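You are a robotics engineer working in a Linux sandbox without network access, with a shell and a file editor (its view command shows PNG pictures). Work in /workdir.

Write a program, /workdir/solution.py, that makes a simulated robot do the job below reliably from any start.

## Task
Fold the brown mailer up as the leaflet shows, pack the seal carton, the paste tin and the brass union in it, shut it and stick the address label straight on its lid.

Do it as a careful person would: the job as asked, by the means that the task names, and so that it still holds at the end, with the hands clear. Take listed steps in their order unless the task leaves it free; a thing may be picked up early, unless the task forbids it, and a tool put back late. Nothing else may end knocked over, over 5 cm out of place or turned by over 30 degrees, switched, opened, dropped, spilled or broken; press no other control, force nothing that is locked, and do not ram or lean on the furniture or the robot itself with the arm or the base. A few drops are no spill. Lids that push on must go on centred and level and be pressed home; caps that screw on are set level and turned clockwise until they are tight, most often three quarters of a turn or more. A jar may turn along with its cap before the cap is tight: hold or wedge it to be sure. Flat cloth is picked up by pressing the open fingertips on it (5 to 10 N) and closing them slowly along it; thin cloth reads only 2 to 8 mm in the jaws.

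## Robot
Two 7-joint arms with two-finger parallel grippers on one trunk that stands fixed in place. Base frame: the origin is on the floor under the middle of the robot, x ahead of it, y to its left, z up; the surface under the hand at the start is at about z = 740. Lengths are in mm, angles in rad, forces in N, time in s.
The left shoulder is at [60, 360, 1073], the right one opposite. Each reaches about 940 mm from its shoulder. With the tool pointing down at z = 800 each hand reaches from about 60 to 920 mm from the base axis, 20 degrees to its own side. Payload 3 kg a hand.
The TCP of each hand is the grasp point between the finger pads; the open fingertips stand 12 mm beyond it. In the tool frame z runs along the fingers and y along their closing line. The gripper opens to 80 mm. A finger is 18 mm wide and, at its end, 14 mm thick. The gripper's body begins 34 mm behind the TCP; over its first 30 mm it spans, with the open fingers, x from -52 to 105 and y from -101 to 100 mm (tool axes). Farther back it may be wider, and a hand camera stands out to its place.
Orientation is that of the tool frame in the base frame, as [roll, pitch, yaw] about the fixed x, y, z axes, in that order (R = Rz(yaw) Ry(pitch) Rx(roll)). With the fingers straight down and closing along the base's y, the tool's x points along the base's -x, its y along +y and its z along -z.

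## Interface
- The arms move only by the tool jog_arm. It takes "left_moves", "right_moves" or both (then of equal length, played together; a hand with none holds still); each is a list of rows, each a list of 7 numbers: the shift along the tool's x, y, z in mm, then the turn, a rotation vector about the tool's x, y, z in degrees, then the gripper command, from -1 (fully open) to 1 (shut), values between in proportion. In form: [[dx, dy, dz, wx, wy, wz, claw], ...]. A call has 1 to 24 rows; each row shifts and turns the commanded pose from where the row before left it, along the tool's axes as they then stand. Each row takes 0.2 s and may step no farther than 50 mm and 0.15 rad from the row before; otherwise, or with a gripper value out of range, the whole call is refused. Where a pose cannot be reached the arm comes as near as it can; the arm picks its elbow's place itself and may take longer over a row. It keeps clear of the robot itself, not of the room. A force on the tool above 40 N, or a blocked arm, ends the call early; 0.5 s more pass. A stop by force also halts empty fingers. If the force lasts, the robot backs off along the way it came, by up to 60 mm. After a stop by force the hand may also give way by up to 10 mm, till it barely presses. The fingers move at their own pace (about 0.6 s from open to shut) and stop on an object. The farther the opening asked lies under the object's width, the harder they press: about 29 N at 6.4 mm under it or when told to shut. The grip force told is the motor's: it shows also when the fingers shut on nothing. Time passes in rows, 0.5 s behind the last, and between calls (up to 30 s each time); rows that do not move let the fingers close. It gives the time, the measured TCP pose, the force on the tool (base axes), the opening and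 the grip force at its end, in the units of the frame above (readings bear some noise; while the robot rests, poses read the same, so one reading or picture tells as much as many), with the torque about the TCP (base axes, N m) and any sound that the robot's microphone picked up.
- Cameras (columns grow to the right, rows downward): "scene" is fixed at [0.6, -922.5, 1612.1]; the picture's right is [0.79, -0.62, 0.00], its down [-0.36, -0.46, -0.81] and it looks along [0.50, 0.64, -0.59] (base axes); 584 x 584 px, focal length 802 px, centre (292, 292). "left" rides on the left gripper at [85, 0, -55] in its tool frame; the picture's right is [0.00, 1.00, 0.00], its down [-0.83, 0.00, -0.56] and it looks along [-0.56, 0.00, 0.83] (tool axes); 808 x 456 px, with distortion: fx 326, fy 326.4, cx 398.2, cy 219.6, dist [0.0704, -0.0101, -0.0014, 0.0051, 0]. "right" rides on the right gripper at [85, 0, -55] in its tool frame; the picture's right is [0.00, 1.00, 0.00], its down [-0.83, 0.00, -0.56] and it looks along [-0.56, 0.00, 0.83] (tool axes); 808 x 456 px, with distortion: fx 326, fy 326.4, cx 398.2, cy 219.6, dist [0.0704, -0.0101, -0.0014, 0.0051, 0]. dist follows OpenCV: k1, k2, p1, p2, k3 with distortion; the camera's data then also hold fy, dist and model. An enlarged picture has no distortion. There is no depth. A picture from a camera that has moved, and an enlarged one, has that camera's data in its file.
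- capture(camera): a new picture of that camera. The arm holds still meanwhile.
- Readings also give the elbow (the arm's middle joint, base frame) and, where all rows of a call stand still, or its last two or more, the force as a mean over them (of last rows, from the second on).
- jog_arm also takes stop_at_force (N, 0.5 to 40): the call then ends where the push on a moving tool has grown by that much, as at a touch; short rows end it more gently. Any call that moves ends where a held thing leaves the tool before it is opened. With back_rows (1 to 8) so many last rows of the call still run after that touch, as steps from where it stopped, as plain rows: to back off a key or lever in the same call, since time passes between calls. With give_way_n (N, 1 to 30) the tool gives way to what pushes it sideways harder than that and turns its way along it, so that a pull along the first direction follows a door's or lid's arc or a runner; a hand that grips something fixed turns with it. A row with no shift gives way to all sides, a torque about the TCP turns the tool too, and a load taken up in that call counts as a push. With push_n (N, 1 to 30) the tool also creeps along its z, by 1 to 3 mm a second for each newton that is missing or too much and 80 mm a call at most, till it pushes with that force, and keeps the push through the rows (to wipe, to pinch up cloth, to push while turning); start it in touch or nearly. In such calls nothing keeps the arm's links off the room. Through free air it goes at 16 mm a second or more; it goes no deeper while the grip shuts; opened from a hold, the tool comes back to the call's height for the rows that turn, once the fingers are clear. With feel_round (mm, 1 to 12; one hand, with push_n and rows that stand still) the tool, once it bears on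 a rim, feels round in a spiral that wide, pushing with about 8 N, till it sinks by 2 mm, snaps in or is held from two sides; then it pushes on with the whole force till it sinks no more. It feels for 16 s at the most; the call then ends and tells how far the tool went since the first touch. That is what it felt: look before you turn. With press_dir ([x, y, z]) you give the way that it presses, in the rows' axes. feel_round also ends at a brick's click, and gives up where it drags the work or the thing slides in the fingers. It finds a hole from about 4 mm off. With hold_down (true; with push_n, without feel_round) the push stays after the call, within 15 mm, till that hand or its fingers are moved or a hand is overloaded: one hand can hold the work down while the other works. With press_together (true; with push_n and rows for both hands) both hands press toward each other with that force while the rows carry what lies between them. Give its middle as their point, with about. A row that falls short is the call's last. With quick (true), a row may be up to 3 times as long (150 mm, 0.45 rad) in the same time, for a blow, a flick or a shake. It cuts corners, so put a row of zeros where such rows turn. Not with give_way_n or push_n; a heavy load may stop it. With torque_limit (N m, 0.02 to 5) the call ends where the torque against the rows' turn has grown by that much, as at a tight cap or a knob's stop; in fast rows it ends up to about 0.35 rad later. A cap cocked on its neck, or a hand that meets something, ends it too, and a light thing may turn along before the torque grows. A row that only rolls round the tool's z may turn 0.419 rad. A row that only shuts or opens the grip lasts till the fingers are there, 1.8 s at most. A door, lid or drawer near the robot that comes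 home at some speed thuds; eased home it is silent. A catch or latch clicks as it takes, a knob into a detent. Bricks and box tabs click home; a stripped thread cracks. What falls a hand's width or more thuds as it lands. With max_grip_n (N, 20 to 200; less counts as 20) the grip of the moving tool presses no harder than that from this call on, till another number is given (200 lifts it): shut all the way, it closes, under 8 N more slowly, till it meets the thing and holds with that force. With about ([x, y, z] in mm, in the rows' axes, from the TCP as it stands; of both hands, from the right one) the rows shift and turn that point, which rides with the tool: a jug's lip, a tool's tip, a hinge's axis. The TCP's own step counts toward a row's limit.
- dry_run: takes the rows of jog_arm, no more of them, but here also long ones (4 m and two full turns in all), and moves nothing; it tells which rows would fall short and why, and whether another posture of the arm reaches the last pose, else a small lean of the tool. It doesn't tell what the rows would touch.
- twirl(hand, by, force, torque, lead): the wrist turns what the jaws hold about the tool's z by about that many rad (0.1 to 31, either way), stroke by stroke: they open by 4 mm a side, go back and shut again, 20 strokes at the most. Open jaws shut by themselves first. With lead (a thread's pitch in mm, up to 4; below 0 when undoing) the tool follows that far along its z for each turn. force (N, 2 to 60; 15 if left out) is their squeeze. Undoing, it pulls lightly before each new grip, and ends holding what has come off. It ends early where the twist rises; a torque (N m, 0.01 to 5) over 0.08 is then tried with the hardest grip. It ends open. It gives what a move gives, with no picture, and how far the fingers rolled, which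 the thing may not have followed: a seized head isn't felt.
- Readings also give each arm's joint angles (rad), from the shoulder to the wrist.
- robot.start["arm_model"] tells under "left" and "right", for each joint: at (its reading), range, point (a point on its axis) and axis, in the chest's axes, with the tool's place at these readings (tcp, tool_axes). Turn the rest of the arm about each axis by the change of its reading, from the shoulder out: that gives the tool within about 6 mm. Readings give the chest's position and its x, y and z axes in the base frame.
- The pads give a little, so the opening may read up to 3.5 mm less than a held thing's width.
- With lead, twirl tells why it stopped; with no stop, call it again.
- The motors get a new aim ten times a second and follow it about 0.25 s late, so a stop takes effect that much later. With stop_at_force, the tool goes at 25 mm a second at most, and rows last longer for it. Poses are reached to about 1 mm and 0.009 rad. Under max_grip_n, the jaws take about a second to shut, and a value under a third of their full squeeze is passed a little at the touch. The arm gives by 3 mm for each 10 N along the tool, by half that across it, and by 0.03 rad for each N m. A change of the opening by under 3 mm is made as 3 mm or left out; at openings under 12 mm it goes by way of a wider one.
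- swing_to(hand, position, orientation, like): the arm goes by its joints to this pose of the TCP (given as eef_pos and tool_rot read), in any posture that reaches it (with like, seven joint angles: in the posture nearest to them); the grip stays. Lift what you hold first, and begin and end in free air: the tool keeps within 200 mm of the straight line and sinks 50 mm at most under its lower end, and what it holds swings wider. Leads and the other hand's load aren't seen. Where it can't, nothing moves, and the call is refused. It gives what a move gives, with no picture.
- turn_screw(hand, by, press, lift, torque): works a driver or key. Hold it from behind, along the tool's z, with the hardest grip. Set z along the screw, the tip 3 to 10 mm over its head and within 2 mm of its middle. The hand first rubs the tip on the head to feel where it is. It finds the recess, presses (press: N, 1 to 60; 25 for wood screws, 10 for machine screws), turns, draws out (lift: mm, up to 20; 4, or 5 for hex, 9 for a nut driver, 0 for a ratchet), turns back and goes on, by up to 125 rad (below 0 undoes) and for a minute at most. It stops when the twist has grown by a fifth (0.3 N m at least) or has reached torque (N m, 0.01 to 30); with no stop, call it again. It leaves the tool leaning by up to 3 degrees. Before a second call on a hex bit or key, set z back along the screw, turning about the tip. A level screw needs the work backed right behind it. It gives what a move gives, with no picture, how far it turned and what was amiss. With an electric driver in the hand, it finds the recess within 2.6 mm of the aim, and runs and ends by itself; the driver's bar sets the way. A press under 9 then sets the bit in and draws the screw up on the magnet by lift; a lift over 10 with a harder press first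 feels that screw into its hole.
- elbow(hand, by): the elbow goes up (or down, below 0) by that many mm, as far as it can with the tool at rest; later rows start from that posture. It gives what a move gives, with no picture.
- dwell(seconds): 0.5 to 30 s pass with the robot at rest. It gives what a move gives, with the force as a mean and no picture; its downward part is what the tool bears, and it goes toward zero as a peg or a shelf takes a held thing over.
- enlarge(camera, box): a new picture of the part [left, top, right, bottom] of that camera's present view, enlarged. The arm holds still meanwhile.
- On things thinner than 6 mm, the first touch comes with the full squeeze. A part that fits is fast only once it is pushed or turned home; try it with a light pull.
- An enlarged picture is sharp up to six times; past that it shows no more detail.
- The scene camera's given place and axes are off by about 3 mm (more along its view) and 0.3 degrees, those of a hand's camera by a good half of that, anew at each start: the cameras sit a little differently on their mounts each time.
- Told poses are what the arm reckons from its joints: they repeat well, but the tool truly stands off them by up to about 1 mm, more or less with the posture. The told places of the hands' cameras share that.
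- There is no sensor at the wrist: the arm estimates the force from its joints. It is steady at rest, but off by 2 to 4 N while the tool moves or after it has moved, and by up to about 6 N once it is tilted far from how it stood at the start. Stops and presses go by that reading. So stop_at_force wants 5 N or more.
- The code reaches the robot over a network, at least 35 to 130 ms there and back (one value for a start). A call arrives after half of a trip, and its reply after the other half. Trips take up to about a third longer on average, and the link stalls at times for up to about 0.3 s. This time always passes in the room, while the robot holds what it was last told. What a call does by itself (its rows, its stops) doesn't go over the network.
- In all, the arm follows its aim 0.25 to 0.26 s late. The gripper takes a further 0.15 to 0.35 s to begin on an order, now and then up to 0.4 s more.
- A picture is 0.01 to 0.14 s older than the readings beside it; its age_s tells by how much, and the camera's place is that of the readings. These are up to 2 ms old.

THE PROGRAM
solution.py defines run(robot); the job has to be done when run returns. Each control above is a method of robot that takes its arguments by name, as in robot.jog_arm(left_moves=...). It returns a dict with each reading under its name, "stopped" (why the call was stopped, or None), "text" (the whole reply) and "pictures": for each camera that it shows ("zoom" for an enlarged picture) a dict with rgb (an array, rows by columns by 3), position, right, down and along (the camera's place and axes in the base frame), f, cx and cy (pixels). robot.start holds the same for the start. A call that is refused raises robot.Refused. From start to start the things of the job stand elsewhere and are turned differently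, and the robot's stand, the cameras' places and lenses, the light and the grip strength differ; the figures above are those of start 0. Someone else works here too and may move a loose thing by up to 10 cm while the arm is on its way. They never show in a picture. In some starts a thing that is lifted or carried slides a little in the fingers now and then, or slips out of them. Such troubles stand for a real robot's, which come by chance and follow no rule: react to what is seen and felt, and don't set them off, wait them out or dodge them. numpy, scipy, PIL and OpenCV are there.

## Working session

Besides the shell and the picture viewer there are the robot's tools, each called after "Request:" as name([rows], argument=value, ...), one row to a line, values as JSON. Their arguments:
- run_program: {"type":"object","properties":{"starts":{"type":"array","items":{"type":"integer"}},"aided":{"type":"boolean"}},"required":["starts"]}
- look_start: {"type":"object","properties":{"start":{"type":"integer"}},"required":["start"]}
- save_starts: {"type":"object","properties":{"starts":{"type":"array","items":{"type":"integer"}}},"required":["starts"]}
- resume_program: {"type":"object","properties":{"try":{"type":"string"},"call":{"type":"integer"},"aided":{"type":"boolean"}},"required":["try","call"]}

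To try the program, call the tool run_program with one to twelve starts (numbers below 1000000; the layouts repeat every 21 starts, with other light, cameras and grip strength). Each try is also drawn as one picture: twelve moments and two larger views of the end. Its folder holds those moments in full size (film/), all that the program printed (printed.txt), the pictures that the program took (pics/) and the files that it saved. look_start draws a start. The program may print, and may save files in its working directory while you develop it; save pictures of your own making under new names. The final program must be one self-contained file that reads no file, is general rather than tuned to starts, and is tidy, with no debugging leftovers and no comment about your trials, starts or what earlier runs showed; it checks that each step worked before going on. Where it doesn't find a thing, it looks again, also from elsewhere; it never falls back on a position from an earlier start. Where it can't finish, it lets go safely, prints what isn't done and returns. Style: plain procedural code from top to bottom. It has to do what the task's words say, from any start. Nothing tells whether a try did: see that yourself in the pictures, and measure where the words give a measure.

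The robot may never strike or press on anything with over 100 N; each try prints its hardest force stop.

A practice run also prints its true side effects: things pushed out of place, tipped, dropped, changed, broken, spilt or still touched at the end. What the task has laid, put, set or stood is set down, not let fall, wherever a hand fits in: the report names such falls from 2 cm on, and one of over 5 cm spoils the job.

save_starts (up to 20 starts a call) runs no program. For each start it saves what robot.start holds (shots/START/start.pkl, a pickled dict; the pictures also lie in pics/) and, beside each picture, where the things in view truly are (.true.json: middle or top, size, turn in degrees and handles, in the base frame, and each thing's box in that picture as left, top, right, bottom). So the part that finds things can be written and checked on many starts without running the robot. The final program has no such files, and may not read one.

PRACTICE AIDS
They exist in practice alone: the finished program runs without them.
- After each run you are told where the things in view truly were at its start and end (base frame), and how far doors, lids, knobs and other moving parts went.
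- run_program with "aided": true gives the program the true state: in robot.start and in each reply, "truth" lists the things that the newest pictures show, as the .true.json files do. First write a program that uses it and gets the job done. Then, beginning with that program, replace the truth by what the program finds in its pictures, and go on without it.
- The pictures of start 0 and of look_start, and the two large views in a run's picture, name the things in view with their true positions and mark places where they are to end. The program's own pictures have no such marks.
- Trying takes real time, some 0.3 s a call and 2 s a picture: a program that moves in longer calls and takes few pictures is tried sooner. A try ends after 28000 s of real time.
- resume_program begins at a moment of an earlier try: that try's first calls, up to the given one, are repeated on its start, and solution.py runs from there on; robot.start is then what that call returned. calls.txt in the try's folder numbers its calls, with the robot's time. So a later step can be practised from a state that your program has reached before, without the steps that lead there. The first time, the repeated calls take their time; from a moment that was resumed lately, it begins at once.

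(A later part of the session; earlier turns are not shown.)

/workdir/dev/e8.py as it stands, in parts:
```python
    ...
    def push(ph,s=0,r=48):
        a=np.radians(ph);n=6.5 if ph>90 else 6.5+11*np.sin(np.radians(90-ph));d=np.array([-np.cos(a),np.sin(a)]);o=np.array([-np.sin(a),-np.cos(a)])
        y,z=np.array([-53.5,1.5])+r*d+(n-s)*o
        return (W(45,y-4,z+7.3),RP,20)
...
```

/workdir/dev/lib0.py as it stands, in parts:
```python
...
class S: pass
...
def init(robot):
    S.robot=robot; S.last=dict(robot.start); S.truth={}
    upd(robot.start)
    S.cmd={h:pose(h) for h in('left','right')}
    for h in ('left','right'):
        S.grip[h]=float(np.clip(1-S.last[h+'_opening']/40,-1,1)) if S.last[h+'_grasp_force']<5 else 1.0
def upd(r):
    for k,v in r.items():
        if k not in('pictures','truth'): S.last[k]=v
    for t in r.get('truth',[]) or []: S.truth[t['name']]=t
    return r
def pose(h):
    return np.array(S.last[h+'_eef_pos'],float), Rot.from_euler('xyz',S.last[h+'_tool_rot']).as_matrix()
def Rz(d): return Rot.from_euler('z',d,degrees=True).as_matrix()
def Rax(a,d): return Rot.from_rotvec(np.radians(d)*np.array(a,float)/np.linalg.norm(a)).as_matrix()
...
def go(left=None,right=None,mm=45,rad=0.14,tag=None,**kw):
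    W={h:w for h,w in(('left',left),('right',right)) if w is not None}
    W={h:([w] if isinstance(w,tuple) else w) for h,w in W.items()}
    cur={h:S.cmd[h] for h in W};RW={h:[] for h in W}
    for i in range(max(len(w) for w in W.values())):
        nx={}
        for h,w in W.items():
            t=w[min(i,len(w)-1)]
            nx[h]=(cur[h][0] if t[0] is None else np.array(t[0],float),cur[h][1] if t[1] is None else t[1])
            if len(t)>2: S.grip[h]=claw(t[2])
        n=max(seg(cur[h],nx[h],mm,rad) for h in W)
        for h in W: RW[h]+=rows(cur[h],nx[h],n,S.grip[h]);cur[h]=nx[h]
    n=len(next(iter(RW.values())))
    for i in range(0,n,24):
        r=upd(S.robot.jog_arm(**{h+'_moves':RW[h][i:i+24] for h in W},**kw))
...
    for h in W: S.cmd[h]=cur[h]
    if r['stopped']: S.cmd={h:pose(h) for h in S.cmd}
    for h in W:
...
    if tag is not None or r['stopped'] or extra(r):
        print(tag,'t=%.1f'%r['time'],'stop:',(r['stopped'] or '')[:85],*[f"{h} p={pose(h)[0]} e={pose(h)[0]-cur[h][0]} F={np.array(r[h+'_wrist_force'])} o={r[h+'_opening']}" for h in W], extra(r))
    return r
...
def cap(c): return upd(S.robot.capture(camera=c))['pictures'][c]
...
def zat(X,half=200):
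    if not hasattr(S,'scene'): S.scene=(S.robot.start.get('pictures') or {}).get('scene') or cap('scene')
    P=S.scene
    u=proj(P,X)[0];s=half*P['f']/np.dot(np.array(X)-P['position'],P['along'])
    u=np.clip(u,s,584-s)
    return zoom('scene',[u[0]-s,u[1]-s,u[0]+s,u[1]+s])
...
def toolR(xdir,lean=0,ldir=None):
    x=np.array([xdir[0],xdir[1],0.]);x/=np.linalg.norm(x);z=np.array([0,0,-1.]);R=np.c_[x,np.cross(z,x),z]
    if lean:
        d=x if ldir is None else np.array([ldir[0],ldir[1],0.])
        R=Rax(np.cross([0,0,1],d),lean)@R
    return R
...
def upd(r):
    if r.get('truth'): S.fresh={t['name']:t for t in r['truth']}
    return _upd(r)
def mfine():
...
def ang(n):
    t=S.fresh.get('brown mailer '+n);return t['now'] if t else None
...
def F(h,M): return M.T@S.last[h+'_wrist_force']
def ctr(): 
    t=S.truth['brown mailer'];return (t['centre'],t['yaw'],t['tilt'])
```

Request:
resume_program(try="025_start5", call=72, aided=true)

```text
start 5: the program ran to its end; ended at 336 s after 42 calls; force stops 0; side effects: spk mailer front is still touched; spk mailer lid is still touched; picture: runs/026_start5/film.png
truly, at the start (base frame, mm): brown mailer middle [568.0, 37.0, 741.0], turned -88.0 degrees; seal carton middle [861.0, 227.0, 748.0], turned 61.0 degrees; brown mailer inside top [572.0, 37.0, 743.0], turned -88.0 degrees; paste tin middle [662.0, 410.0, 748.0], turned -124.0 degrees; brass union middle [528.0, 280.0, 748.0], turned 19.0 degrees; address label middle [795.0, -230.0, 815.0], turned -116.0 degrees; brown mailer right inner wall middle [574.0, -150.0, 741.0], turned to 0.0 degrees (shut 90.0, open 0.0); brown mailer right wall top middle [573.0, -118.0, 741.0], turned to 0.0 degrees (shut 90.0, open 0.0); brown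 mailer right back ear middle [653.0, -74.0, 741.0], turned to 0.0 degrees (shut 90.0, open 0.0); brown mailer right outer wall middle [572.0, -86.0, 741.0], turned to -0.0 degrees (shut 90.0, open 0.0); brown mailer left inner wall middle [561.0, 223.0, 741.0], turned to 0.0 degrees (shut 90.0, open 0.0); brown mailer left wall top middle [563.0, 192.0, 741.0], turned to 0.0 degrees (shut 90.0, open 0.0); brown mailer right lid wing middle [735.0, -61.0, 741.0], turned to 0.0 degrees (shut 90.0, open 0.0); brown mailer left front ear middle [483.0, 147.0, 741.0], turned to -0.0 degrees (shut 90.0, open 0.0); label feeder middle [836.0, -250.0, 777.0], turned -116.0 degrees; brown mailer left outer wall middle [564.0, 159.0, 741.0], turned to -0.0 degrees (shut 90.0, open 0.0)
truly, at the end (base frame, mm): brown mailer middle [521.0, 30.0, 741.0], turned -89.0 degrees; seal carton middle [861.0, 227.0, 748.0], turned 61.0 degrees; brown mailer inside top [525.0, 30.0, 743.0], turned -89.0 degrees; paste tin middle [662.0, 410.0, 748.0], turned -124.0 degrees; brass union middle [528.0, 280.0, 748.0], turned 19.0 degrees; address label middle [795.0, -230.0, 815.0], turned -116.0 degrees; brown mailer tuck flap middle [762.0, 34.0, 741.0], turned to 0.2 degrees (shut 90.0, open 0.0); brown mailer front wall middle [469.0, 29.0, 770.0], turned to 92.9 degrees (shut 90.0, open 0.0); brown mailer lid middle [685.0, 33.0, 742.0], turned to -0.1 degrees (shut 90.0, open 0.0); brown mailer left front ear middle [463.0, 142.0, 769.0], turned to -8.9 degrees (shut 90.0, open 0.0); brown mailer left lid wing middle [683.0, 136.0, 742.0], turned to 0.2 degrees (shut 90.0, open 0.0); brown mailer right lid wing middle [687.0, -70.0, 742.0], turned to 0.1 degrees (shut 90.0, open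 0.0); brown mailer right front ear middle [493.0, -68.0, 768.0], turned to 70.6 degrees (shut 90.0, open 0.0); brown mailer back wall middle [604.0, 32.0, 742.0], turned to 0.1 degrees (shut 90.0, open 0.0); brown mailer left outer wall middle [519.0, 153.0, 742.0], turned to 0.0 degrees (shut 90.0, open 0.0); brown mailer right outer wall middle [523.0, -92.0, 741.0], turned to -0.0 degrees (shut 90.0, open 0.0)
truly, parts that move: brown mailer right inner wall turns from 90 (shut) to 0 (open) degrees: 0 at the start, 0 to 0 on the way, -0 at the end; brown mailer right wall top turns from 90 (shut) to 0 (open) degrees: 0 at the start, 0 to 0 on the way, 0 at the end; brown mailer right back ear turns from 90 (shut) to 0 (open) degrees: 0 at the start, 0 to 1 on the way, 0.9 at the end; brown mailer right outer wall turns from 90 (shut) to 0 (open) degrees: -0 at the start, -0 to -0 on the way, -0 at the end; brown mailer left inner wall turns from 90 (shut) to 0 (open) degrees: 0 at the start, 0 to 0 on the way, 0 at the end; brown mailer left wall top turns from 90 (shut) to 0 (open) degrees: 0 at the start, 0 to 0 on the way, -0 at the end; brown mailer right lid wing turns from 90 (shut) to 0 (open) degrees: 0 at the start, 0 to 0.1 on the way, 0.1 at the end; brown mailer left front ear turns from 90 (shut) to 0 (open) degrees: -0 at the start, -13.1 to -0 on the way, -8.9 at the end
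{'back wall': -0.0, 'front wall': 88.6, 'left back ear': 0.2, 'left front ear': -13.1, 'left lid wing': 0.1, 'lid': -0.0, 'right back ear': 1.0, 'right front ear': -13.1, 'right inner wall': -0.0, 'right lid wing': 0.1, 'right outer wall': -0.0, 'right wall top': 0.0, 'tuck flap': 0.1}
 at 10 8.2 88.6 [ 4.3 -1.5 -1.5] rest 1.4 88.6
 at 30 24.8 92.1 [ 1.8 -2.  -1.8] dwelt 24.5 rest 10.0 88.7
 at 60 54.7 None [ 5.5 -0.3 -1. ] dwelt 54.7 rest 30.3 88.7
 at 90 84.7 88.6 [ 2.5 -3.1  0.8] dwelt 84.7 rest 48.8 86.8
 at 130 120.3 80.6 [ 4.6 -0.3 -0.4] dwelt 120.2 rest 70.7 79.6
None t=288.8 stop:  right p=[480.9  43.5 850.1] e=[ -4.6 -16.1   0.1] F=[-1.2 -1.9  0.7] o=20.0 ['right hand out of reach, approached as far as the arm can: row 4 (row 4: the arm would meet the other arm; short by 16.0 mm and 0.0 rad)']
None t=290.2 stop:  right p=[484.4  42.8 802.9] e=[ -5.3 -16.8   9.4] F=[ 0.1 -2.7  0.3] o=20.0 ['right hand out of reach, approached as far as the arm can: row 2 (row 2: the arm would meet the other arm; short by 9.0 mm and 0.0 rad)']
 at 78 73.3 [ 2.4  1.2 -0.2] rest 73.3
 at 70 66.7 [ 0.7  0.7 -1. ] dwelt 66.6 rest 71.4
 at 55 54.3 [2.5 1.  1.6] rest 71.4
 at 55 54.7 [2.6 1.2 0.6] dwelt 54.7 rest 71.4
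 at 30 34.9 [ 1.2 -0.3  0.6] dwelt 35.4 rest 92.9
```

```bash
cd /workdir
python3 - <<'EOF'
s=open('dev/lib0.py').read()
s=s.replace("    if r['stopped']: S.cmd={h:pose(h) for h in S.cmd}\n","    if r['stopped']: S.cmd={h:pose(h) for h in S.cmd}\n    for h in W:\n        if h+' hand out of reach' in r['text']: S.cmd[h]=pose(h)\n")
s=s.replace("        if r['stopped']: break\n","        if r['stopped'] or 'out of reach' in r['text']: break\n")
open('dev/lib0.py','w').write(s)
EOF
cat > dev/e10.py <<'EOF'
def run(robot):
    init(robot)
    c,M=mfine()
    W=lambda x,y,z: c+M@[x,y,z]
    RH=toolR(M@[0,-1,0])
    go(right=(W(0,0,150),RH,80),left=((550,400,1000),toolR([0,1,0])))
    go(right=(W(0,0,26),RH));cap('scene');cap('right')
    def st():
        c,M=mfine();return np.r_[c[:2],np.degrees(np.arctan2(M[1,0],M[0,0]))]
    for z,d,th,mm,rad in((13,(0,-40),0,10,.1),(9,(0,-40),0,10,.1),(9,(0,40),0,3,.1),(6,(0,40),0,30,.1),(6,(40,0),0,10,.1),(6,(-40,0),0,30,.1),(9,(0,0),-20,10,.05),(6,(0,0),20,10,.14)):
        p,R=S.cmd['right'];p=np.r_[p[:2],740+z];go(right=(p,R),mm=1.6);a=st();f0=S.last['right_wrist_force'];p0=pose('right')[0]
        go(right=(p+[*d,0],Rz(th)@R),mm=mm,rad=rad);print(z,d,th,mm,'blank',st()-a,'hand',(pose('right')[0]-p0)[:2],'F',np.array(f0),np.array(S.last['right_wrist_force']),S.last['right_ft_torque'])
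    go(right=(W(0,0,100),RH))
EOF
cat dev/lib0.py dev/e10.py > solution.py
```

```text
(no output)
```

Request:
run_program(starts=[5], aided=true)

```text
start 5: the program ran to its end; ended at 30 s after 21 calls; force stops 4, the hardest at 44 N; side effects: none; picture: runs/027_start5/film.png
truly, at the start (base frame, mm): brown mailer middle [568.0, 37.0, 741.0], turned -88.0 degrees; seal carton middle [861.0, 227.0, 748.0], turned 61.0 degrees; brown mailer inside top [572.0, 37.0, 743.0], turned -88.0 degrees; paste tin middle [662.0, 410.0, 748.0], turned -124.0 degrees; brass union middle [528.0, 280.0, 748.0], turned 19.0 degrees; address label middle [795.0, -230.0, 815.0], turned -116.0 degrees; brown mailer right inner wall middle [574.0, -150.0, 741.0], turned to 0.0 degrees (shut 90.0, open 0.0); brown mailer right wall top middle [573.0, -118.0, 741.0], turned to 0.0 degrees (shut 90.0, open 0.0); brown mailer right back ear middle [653.0, -74.0, 741.0], turned to 0.0 degrees (shut 90.0, open 0.0); brown mailer right outer wall middle [572.0, -86.0, 741.0], turned to -0.0 degrees (shut 90.0, open 0.0); brown mailer left inner wall middle [561.0, 223.0, 741.0], turned to 0.0 degrees (shut 90.0, open 0.0); brown mailer left wall top middle [563.0, 192.0, 741.0], turned to 0.0 degrees (shut 90.0, open 0.0); brown mailer right lid wing middle [735.0, -61.0, 741.0], turned to 0.0 degrees (shut 90.0, open 0.0); brown mailer left front ear middle [483.0, 147.0, 741.0], turned to -0.0 degrees (shut 90.0, open 0.0); label feeder middle [836.0, -250.0, 777.0], turned -116.0 degrees; brown mailer left outer wall middle [564.0, 159.0, 741.0], turned to -0.0 degrees (shut 90.0, open 0.0)
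truly, at the end (base frame, mm): brown mailer middle [586.0, 28.0, 741.0], turned -86.0 degrees; seal carton middle [861.0, 227.0, 748.0], turned 61.0 degrees; brown mailer inside top [590.0, 28.0, 743.0], turned -86.0 degrees; paste tin middle [662.0, 410.0, 748.0], turned -124.0 degrees; brass union middle [528.0, 280.0, 748.0], turned 19.0 degrees; address label middle [795.0, -230.0, 815.0], turned -116.0 degrees; brown mailer front wall middle [504.0, 23.0, 742.0], turned to 0.1 degrees (shut 90.0, open 0.0); brown mailer back wall middle [669.0, 33.0, 742.0], turned to 0.0 degrees (shut 90.0, open 0.0); brown mailer left outer wall middle [578.0, 150.0, 742.0], turned to 0.0 degrees (shut 90.0, open 0.0); brown mailer left front ear middle [498.0, 136.0, 742.0], turned to 0.0 degrees (shut 90.0, open 0.0); brown mailer right outer wall middle [594.0, -94.0, 742.0], turned to 0.0 degrees (shut 90.0, open 0.0); brown mailer right front ear middle [512.0, -90.0, 742.0], turned to 0.0 degrees (shut 90.0, open 0.0); brown mailer left back ear middle [660.0, 146.0, 742.0], turned to 0.1 degrees (shut 90.0, open 0.0); brown mailer left wall top middle [576.0, 183.0, 742.0], turned to 0.0 degrees (shut 90.0, open 0.0); brown mailer right back ear middle [674.0, -80.0, 742.0], turned to 0.1 degrees (shut 90.0, open 0.0); brown mailer right wall top middle [596.0, -127.0, 742.0], turned to 0.0 degrees (shut 90.0, open 0.0)
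truly, parts that move: brown mailer right inner wall turns from 90 (shut) to 0 (open) degrees: 0 at the start, 0 to 0 on the way, 0 at the end; brown mailer right wall top turns from 90 (shut) to 0 (open) degrees: 0 at the start, 0 to 0 on the way, 0 at the end; brown mailer right back ear turns from 90 (shut) to 0 (open) degrees: 0 at the start, 0 to 0.1 on the way, 0.1 at the end; brown mailer right outer wall turns from 90 (shut) to 0 (open) degrees: -0 at the start, -0 to -0 on the way, 0 at the end; brown mailer left inner wall turns from 90 (shut) to 0 (open) degrees: 0 at the start, 0 to 0 on the way, 0 at the end; brown mailer left wall top turns from 90 (shut) to 0 (open) degrees: 0 at the start, 0 to 0 on the way, 0 at the end; brown mailer right lid wing turns from 90 (shut) to 0 (open) degrees: 0 at the start, 0 to 0 on the way, 0 at the end; brown mailer left front ear turns from 90 (shut) to 0 (open) degrees: -0 at the start, -0 to -0 on the way, 0 at the end
13 (0, -40) 0 10 blank [  0.  -19.7   1.2] hand [ -0.1 -39.8] F [-3.1 -4.4  6.1] [-1.5  0.   6.5] [0.08, 0.09, 0.04]
9 (0, -40) 0 10 blank [  0.1 -25.8   1.2] hand [  0.4 -37.8] F [-6.  -5.2 14.1] [-2.9  2.  15.4] [0.26, 0.2, 0.0]
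9 (0, 40) 0 3 blank [ 2.4 27.2 -0.7] hand [ 1.6 36.3] F [-2.3  2.4 15. ] [-0.4 -7.  12. ] [0.26, 0.02, 0.05]
None t=16.9 stop: stopped in row 2 (right hand): the force on the tool passed its limit at 40 N (the re right p=[571.    2.7 755.8] e=[  3.2 -34.3   9.8] F=[-0.5 -1.7  4. ] o=80.0 []
6 (0, 40) 0 30 blank [ 0.2  4.7 -0.1] hand [0.7 5.7] F [-3.2 -7.3 18.9] [-0.5 -1.7  4. ] [0.06, 0.04, 0.1]
None t=20.2 stop: stopped in row 4 (right hand): the force on the tool passed its limit at 44 N (the re right p=[588.8   5.9 755.7] e=[-22.2   3.2   9.7] F=[-1.2 -1.8 -0.2] o=80.0 []
6 (40, 0) 0 10 blank [14.9  1.6  0.6] hand [16.9  1.8] F [-7.3 -6.  21.3] [-1.2 -1.8 -0.2] [0.12, -0.17, 0.0]
None t=23.1 stop: stopped in row 2 (right hand): the force on the tool passed its limit at 40 N (the re right p=[589.1   6.8 755.8] e=[40.3  0.9  9.8] F=[-2.  -0.6  0. ] o=80.0 []
6 (-40, 0) 0 30 blank [-0.5 -0.   0. ] hand [-0.7 -0.2] F [-7.9 -6.7 20.2] [-2.  -0.6  0. ] [0.02, -0.23, 0.05]
9 (0, 0) -20 10 blank [-1.2  1.3 -2.7] hand [ 2.1 -0.1] F [-5.1 -3.4 13.8] [ 1.  -4.1 12.6] [0.1, 0.05, 0.3]
None t=29.0 stop: stopped in row 3 (right hand): the force on the tool passed its limit at 40 N (the re right p=[591.2   8.8 755.7] e=[2.1 2.  9.7] F=[-0.8 -3.5  1.6] o=80.0 []
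6 (0, 0) 20 10 blank [-0.3 -0.4  2.4] hand [-1.2  1. ] F [-0.2 -3.3 18.3] [-0.8 -3.5  1.6] [0.39, 0.12, -0.06]
```

```bash
cd /workdir
cat > dev/e11.py <<'EOF'
def chain(to,tt,l,n=1.5):
    p=np.array([93.3,1.5]);d=lambda a:np.array([np.cos(np.radians(a)),np.sin(np.radians(a))])
    return p+57.9*d(to)+6.9*d(to+tt/2)+l*d(to+tt)+n*d(to+tt-90)
def run(robot):
    init(robot);cap('scene');cap('right')
    c,M=mfine();s=1
    W=lambda x,y,z: c+M@[x,y,z]
    RP=toolR(M@[0,-1,0])
    def rep(t): print(t,[ang('right '+n) for n in('outer wall','wall top','inner wall','front ear')],ang('front wall'),F('right',M),S.last['right_opening'],S.last['right_grasp_force'],ctr())
    go(right=(pose('right')[0]+[0,0,60],RP,6),left=(W(0,205,60),None))
    go(right=(W(150,-100,120),RP,6));go(left=[(W(-70,150,120),toolR(M@[-1,0,0]),70),(W(-60,45,26),toolR(M@[-1,0,0]),70)])
    go(left=(W(-60,45,9),None),mm=1.6,tag='h');cap('scene');cap('right');rep('a')
    def ear(th,r=40,z=22,n=1.5+9):
        a=np.radians(th);d=np.array([np.cos(a),np.sin(a)]);o=np.array([np.sin(a),-np.cos(a)])
        x,y=np.array([90,-53.5])+r*d+(n+0)*o
        return (W(x,y,z+12.3),toolR(M@[*o,0]),6)
    go(right=(ear(40)[0]+[0,0,70],ear(40)[1]));go(right=ear(40))
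    go(right=[ear(p) for p in range(50,121,10)]+[(ear(p)[0],ear(120)[1]) for p in(130,140,150,160)],mm=12,tag='e');rep('ear');upd(robot.dwell(seconds=8))
    go(right=[(ear(p)[0],ear(120)[1]) for p in(140,120)]+[ear(p) for p in(100,80,60)],mm=12);go(right=(ear(60)[0]+[0,0,70],None));rep('ear rest')
    def bf(B,op=78,lam=0):
        R=Rax(M@[0,1,0],s*lam)@RP;y=R[:,1]*np.sign(s*R[:,1]@M[:,0])
        return (W(s*B[0],-4,B[1])+y*(op/2+14.3)-R[:,2]*12.3,R,op)
    go(right=bf((221,100)));go(right=bf((221,10),lam=-1));go(right=bf((221,-1),lam=-1),mm=1.6);cap('scene');cap('right')
    go(right=bf((210,-0.5),lam=-1),mm=2);rep('sq')
    go(right=[bf(chain(t,.6*t,56.9,1)-[5,0],lam=-1) for t in (2,5,9,14,20,26)],mm=8);rep('lift');upd(robot.dwell(seconds=4))
    go(right=bf((235,65)));rep('rest')
    go(right=bf((235,8)));zat(W(100,0,30),150)
    def sweep(to,tt):
        if to+tt<=90: return bf(chain(to,tt,56.9)-[0,10])
        return bf(chain(to,tt,np.interp(to+tt,[90,140,180],[46.9,46,52])))
    for seg_ in(((10,4),(20,10),(30,17),(40,25)),((50,33),(60,42),(70,52)),((80,64),(88,78),(90,90))):
        go(right=[sweep(*a) for a in seg_],mm=12);rep(seg_[-1])
    zat(W(100,0,30),150)
    for al in(10,20,30,40,50,60,70,80,90):
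        P=chain(90,90+al,43);op=max(8,96+max(0,30-al)*0.6-P[0]) if al<90 else 0
        go(right=[(W(s*min(P[0]+op/2,90) if al>60 else s*(P[0]+op/2),-4,P[1]+12.3),RP,op)]*4);rep(al)
        if S.last.get('sound'): print(S.last['sound'])
    go(right=[(None,None,30)]*4);rep('open');go(right=(pose('right')[0]+[0,0,80],None));rep('end');zat(W(100,0,30),120);cap('right')
EOF
cat dev/lib0.py dev/e11.py > solution.py; tail -2 runs/026_start5/calls.txt
```

```text
113 333.1 s dwell
114 335.5 s jog_arm
```

```bash
cd /workdir; ls dev tmp runs | head -100
```

```text
dev:
e1.py
e10.py
e11.py
e2.py
e3.py
e4.py
e5.py
e6.py
e7.py
e8.py
e9.py
lib0.py

runs:
003_start9
004_start3
005_start3
006_start3
007_start3
008_start3
009_start3
010_start3
011_start3
012_start3
013_start3
014_start3
015_start4
016_start4
017_start19
018_start3
019_start5
020_start5
021_start5
022_start5
023_start5
024_start5
025_start5
026_start5
027_start5

tmp:
a.png
arm.py
geo.py
hv.py
lay.py
mont.py
rect.py
sc0.png
sc1.png
sc2.png
sc3.png
t1.py
t2.py
```

```bash
cd /workdir; cat dev/lib0.py; echo ------; cat dev/e11.py
```

```text
import numpy as np, time, cv2, pickle
from scipy.spatial.transform import Rotation as Rot
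np.set_printoptions(precision=1, suppress=True, linewidth=200)
class S: pass
S.grip={'left':-1.0,'right':-1.0}
def init(robot):
    S.robot=robot; S.last=dict(robot.start); S.truth={}
    upd(robot.start)
    S.cmd={h:pose(h) for h in('left','right')}
    for h in ('left','right'):
        S.grip[h]=float(np.clip(1-S.last[h+'_opening']/40,-1,1)) if S.last[h+'_grasp_force']<5 else 1.0
def upd(r):
    for k,v in r.items():
        if k not in('pictures','truth'): S.last[k]=v
    for t in r.get('truth',[]) or []: S.truth[t['name']]=t
    return r
def pose(h):
    return np.array(S.last[h+'_eef_pos'],float), Rot.from_euler('xyz',S.last[h+'_tool_rot']).as_matrix()
def Rz(d): return Rot.from_euler('z',d,degrees=True).as_matrix()
def Rax(a,d): return Rot.from_rotvec(np.radians(d)*np.array(a,float)/np.linalg.norm(a)).as_matrix()
DOWN=np.diag([-1.,1,-1])
def claw(mm): return float(np.clip(1-mm/40,-1,1))
def seg(a,b,mm,rad):
    return max(1,int(np.ceil(max(np.linalg.norm(b[0]-a[0])/mm,Rot.from_matrix(a[1].T@b[1]).magnitude()/rad)-1e-6)))
def rows(a,b,n,g):
    out=[];w=Rot.from_matrix(a[1].T@b[1]).as_rotvec()/n;R=a[1];d=(b[0]-a[0])/n
    for i in range(n):
        out.append([*map(float,R.T@d),*map(float,np.degrees(w)),float(g)]);R=R@Rot.from_rotvec(w).as_matrix()
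    return out
def go(left=None,right=None,mm=45,rad=0.14,tag=None,**kw):
    W={h:w for h,w in(('left',left),('right',right)) if w is not None}
    W={h:([w] if isinstance(w,tuple) else w) for h,w in W.items()}
    cur={h:S.cmd[h] for h in W};RW={h:[] for h in W}
    for i in range(max(len(w) for w in W.values())):
        nx={}
        for h,w in W.items():
            t=w[min(i,len(w)-1)]
            nx[h]=(cur[h][0] if t[0] is None else np.array(t[0],float),cur[h][1] if t[1] is None else t[1])
            if len(t)>2: S.grip[h]=claw(t[2])
        n=max(seg(cur[h],nx[h],mm,rad) for h in W)
        for h in W: RW[h]+=rows(cur[h],nx[h],n,S.grip[h]);cur[h]=nx[h]
    n=len(next(iter(RW.values())))
    for i in range(0,n,24):
        r=upd(S.robot.jog_arm(**{h+'_moves':RW[h][i:i+24] for h in W},**kw))
        if r['stopped'] or 'out of reach' in r['text']: break
    for h in W: S.cmd[h]=cur[h]
    if r['stopped']: S.cmd={h:pose(h) for h in S.cmd}
    for h in W:
        if h+' hand out of reach' in r['text']: S.cmd[h]=pose(h)
    if tag is not None or r['stopped'] or extra(r):
        print(tag,'t=%.1f'%r['time'],'stop:',(r['stopped'] or '')[:85],*[f"{h} p={pose(h)[0]} e={pose(h)[0]-cur[h][0]} F={np.array(r[h+'_wrist_force'])} o={r[h+'_opening']}" for h in W], extra(r))
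    return r
def extra(r):
    known=('stop','time','left_','right_','chest','left joints','right joints')
    return [l for l in r['text'].split('\n') if not l.startswith(known)]
def cap(c): return upd(S.robot.capture(camera=c))['pictures'][c]
def zoom(c,box): return upd(S.robot.enlarge(camera=c,box=[int(b) for b in box]))['pictures']['zoom']
def proj(P,X):
    X=np.atleast_2d(X)-P['position'];z=X@P['along'];x=X@P['right']/z;y=X@P['down']/z
    if 'dist' in P:
        k1,k2,p1,p2,k3=P['dist'];r2=x*x+y*y;f=1+r2*(k1+r2*(k2+r2*k3))
        x,y=x*f+2*p1*x*y+p2*(r2+2*x*x),y*f+p1*(r2+2*y*y)+2*p2*x*y
    return np.c_[P['f']*x+P['cx'],P.get('fy',P['f'])*y+P['cy']]
def zat(X,half=200):
    if not hasattr(S,'scene'): S.scene=(S.robot.start.get('pictures') or {}).get('scene') or cap('scene')
    P=S.scene
    u=proj(P,X)[0];s=half*P['f']/np.dot(np.array(X)-P['position'],P['along'])
    u=np.clip(u,s,584-s)
    return zoom('scene',[u[0]-s,u[1]-s,u[0]+s,u[1]+s])
def mframe():
    m=S.truth['brown mailer'];return np.array([*m['centre'][:2],740.]),Rz(m['yaw'])
def angles():
    return {n[13:]:t['now'] for n,t in sorted(S.truth.items()) if 'now' in t}
def A(tag=''):
    print('   ',tag,{k.replace('right','R').replace('left','L'):v for k,v in angles().items() if abs(v)>0.5}, 'M',S.truth['brown mailer']['centre'],S.truth['brown mailer']['yaw'],S.truth['brown mailer'].get('tilt'))
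def toolR(xdir,lean=0,ldir=None):
    x=np.array([xdir[0],xdir[1],0.]);x/=np.linalg.norm(x);z=np.array([0,0,-1.]);R=np.c_[x,np.cross(z,x),z]
    if lean:
        d=x if ldir is None else np.array([ldir[0],ldir[1],0.])
        R=Rax(np.cross([0,0,1],d),lean)@R
    return R
PIV={'back wall':(0,53.5),'front wall':(0,-53.5),'left outer wall':(-93.3,0),'right outer wall':(93.3,0)}
FLAT={'left back ear':(-90,83.2),'left front ear':(-90,-83.2),'right back ear':(90,83.2),'right front ear':(90,-83.2),'left inner wall':(-158.1,0),'right inner wall':(158.1,0),'left wall top':(-151.2,0),'right wall top':(151.2,0),'lid':(0,111.9),'tuck flap':(0,215.2),'left lid wing':(-82,161.8),'right lid wing':(82,161.8)}
_upd=upd
def upd(r):
    if r.get('truth'): S.fresh={t['name']:t for t in r['truth']}
    return _upd(r)
def mfine():
    T=S.fresh;a=[(0,0)];b=[S.truth['brown mailer']['centre'][:2]]
    for n,p in {**PIV,**FLAT}.items():
        t=T.get('brown mailer '+n)
        if t and (n in PIV or t['pivot'][2]<743): a.append(p);b.append(t['pivot'][:2])
    a=np.array(a,float);b=np.array(b,float)
    if len(a)<3: return mframe()
    A_=a-a.mean(0);B=b-b.mean(0);th=np.degrees(np.arctan2((A_[:,0]*B[:,1]-A_[:,1]*B[:,0]).sum(),(A_*B).sum()))
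    M=Rz(th);return np.r_[b.mean(0)-M[:2,:2]@a.mean(0),740.],M
def ang(n):
    t=S.fresh.get('brown mailer '+n);return t['now'] if t else None
def backface(edge,u,cam,lean=0,op=6):
    "pose with the sharp back edge of one finger at edge, facing -u; lean>0: body leans outward (+u)"
    R=Rax(np.cross([0,0,1],u),lean)@toolR(cam)
    y=R[:,1]*np.sign(R[:,1]@u)
    return (edge+y*(op/2+14.3)-R[:,2]*12.3,R,op)
def F(h,M): return M.T@S.last[h+'_wrist_force']
def ctr(): 
    t=S.truth['brown mailer'];return (t['centre'],t['yaw'],t['tilt'])
------
def chain(to,tt,l,n=1.5):
    p=np.array([93.3,1.5]);d=lambda a:np.array([np.cos(np.radians(a)),np.sin(np.radians(a))])
    return p+57.9*d(to)+6.9*d(to+tt/2)+l*d(to+tt)+n*d(to+tt-90)
def run(robot):
    init(robot);cap('scene');cap('right')
    c,M=mfine();s=1
    W=lambda x,y,z: c+M@[x,y,z]
    RP=toolR(M@[0,-1,0])
    def rep(t): print(t,[ang('right '+n) for n in('outer wall','wall top','inner wall','front ear')],ang('front wall'),F('right',M),S.last['right_opening'],S.last['right_grasp_force'],ctr())
    go(right=(pose('right')[0]+[0,0,60],RP,6),left=(W(0,205,60),None))
    go(right=(W(150,-100,120),RP,6));go(left=[(W(-70,150,120),toolR(M@[-1,0,0]),70),(W(-60,45,26),toolR(M@[-1,0,0]),70)])
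    go(left=(W(-60,45,9),None),mm=1.6,tag='h');cap('scene');cap('right');rep('a')
    def ear(th,r=40,z=22,n=1.5+9):
        a=np.radians(th);d=np.array([np.cos(a),np.sin(a)]);o=np.array([np.sin(a),-np.cos(a)])
        x,y=np.array([90,-53.5])+r*d+(n+0)*o
        return (W(x,y,z+12.3),toolR(M@[*o,0]),6)
    go(right=(ear(40)[0]+[0,0,70],ear(40)[1]));go(right=ear(40))
    go(right=[ear(p) for p in range(50,121,10)]+[(ear(p)[0],ear(120)[1]) for p in(130,140,150,160)],mm=12,tag='e');rep('ear');upd(robot.dwell(seconds=8))
    go(right=[(ear(p)[0],ear(120)[1]) for p in(140,120)]+[ear(p) for p in(100,80,60)],mm=12);go(right=(ear(60)[0]+[0,0,70],None));rep('ear rest')
    def bf(B,op=78,lam=0):
        R=Rax(M@[0,1,0],s*lam)@RP;y=R[:,1]*np.sign(s*R[:,1]@M[:,0])
        return (W(s*B[0],-4,B[1])+y*(op/2+14.3)-R[:,2]*12.3,R,op)
    go(right=bf((221,100)));go(right=bf((221,10),lam=-1));go(right=bf((221,-1),lam=-1),mm=1.6);cap('scene');cap('right')
    go(right=bf((210,-0.5),lam=-1),mm=2);rep('sq')
    go(right=[bf(chain(t,.6*t,56.9,1)-[5,0],lam=-1) for t in (2,5,9,14,20,26)],mm=8);rep('lift');upd(robot.dwell(seconds=4))
    go(right=bf((235,65)));rep('rest')
    go(right=bf((235,8)));zat(W(100,0,30),150)
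    def sweep(to,tt):
        if to+tt<=90: return bf(chain(to,tt,56.9)-[0,10])
        return bf(chain(to,tt,np.interp(to+tt,[90,140,180],[46.9,46,52])))
    for seg_ in(((10,4),(20,10),(30,17),(40,25)),((50,33),(60,42),(70,52)),((80,64),(88,78),(90,90))):
        go(right=[sweep(*a) for a in seg_],mm=12);rep(seg_[-1])
    zat(W(100,0,30),150)
    for al in(10,20,30,40,50,60,70,80,90):
        P=chain(90,90+al,43);op=max(8,96+max(0,30-al)*0.6-P[0]) if al<90 else 0
        go(right=[(W(s*min(P[0]+op/2,90) if al>60 else s*(P[0]+op/2),-4,P[1]+12.3),RP,op)]*4);rep(al)
        if S.last.get('sound'): print(S.last['sound'])
    go(right=[(None,None,30)]*4);rep('open');go(right=(pose('right')[0]+[0,0,80],None));rep('end');zat(W(100,0,30),120);cap('right')
```

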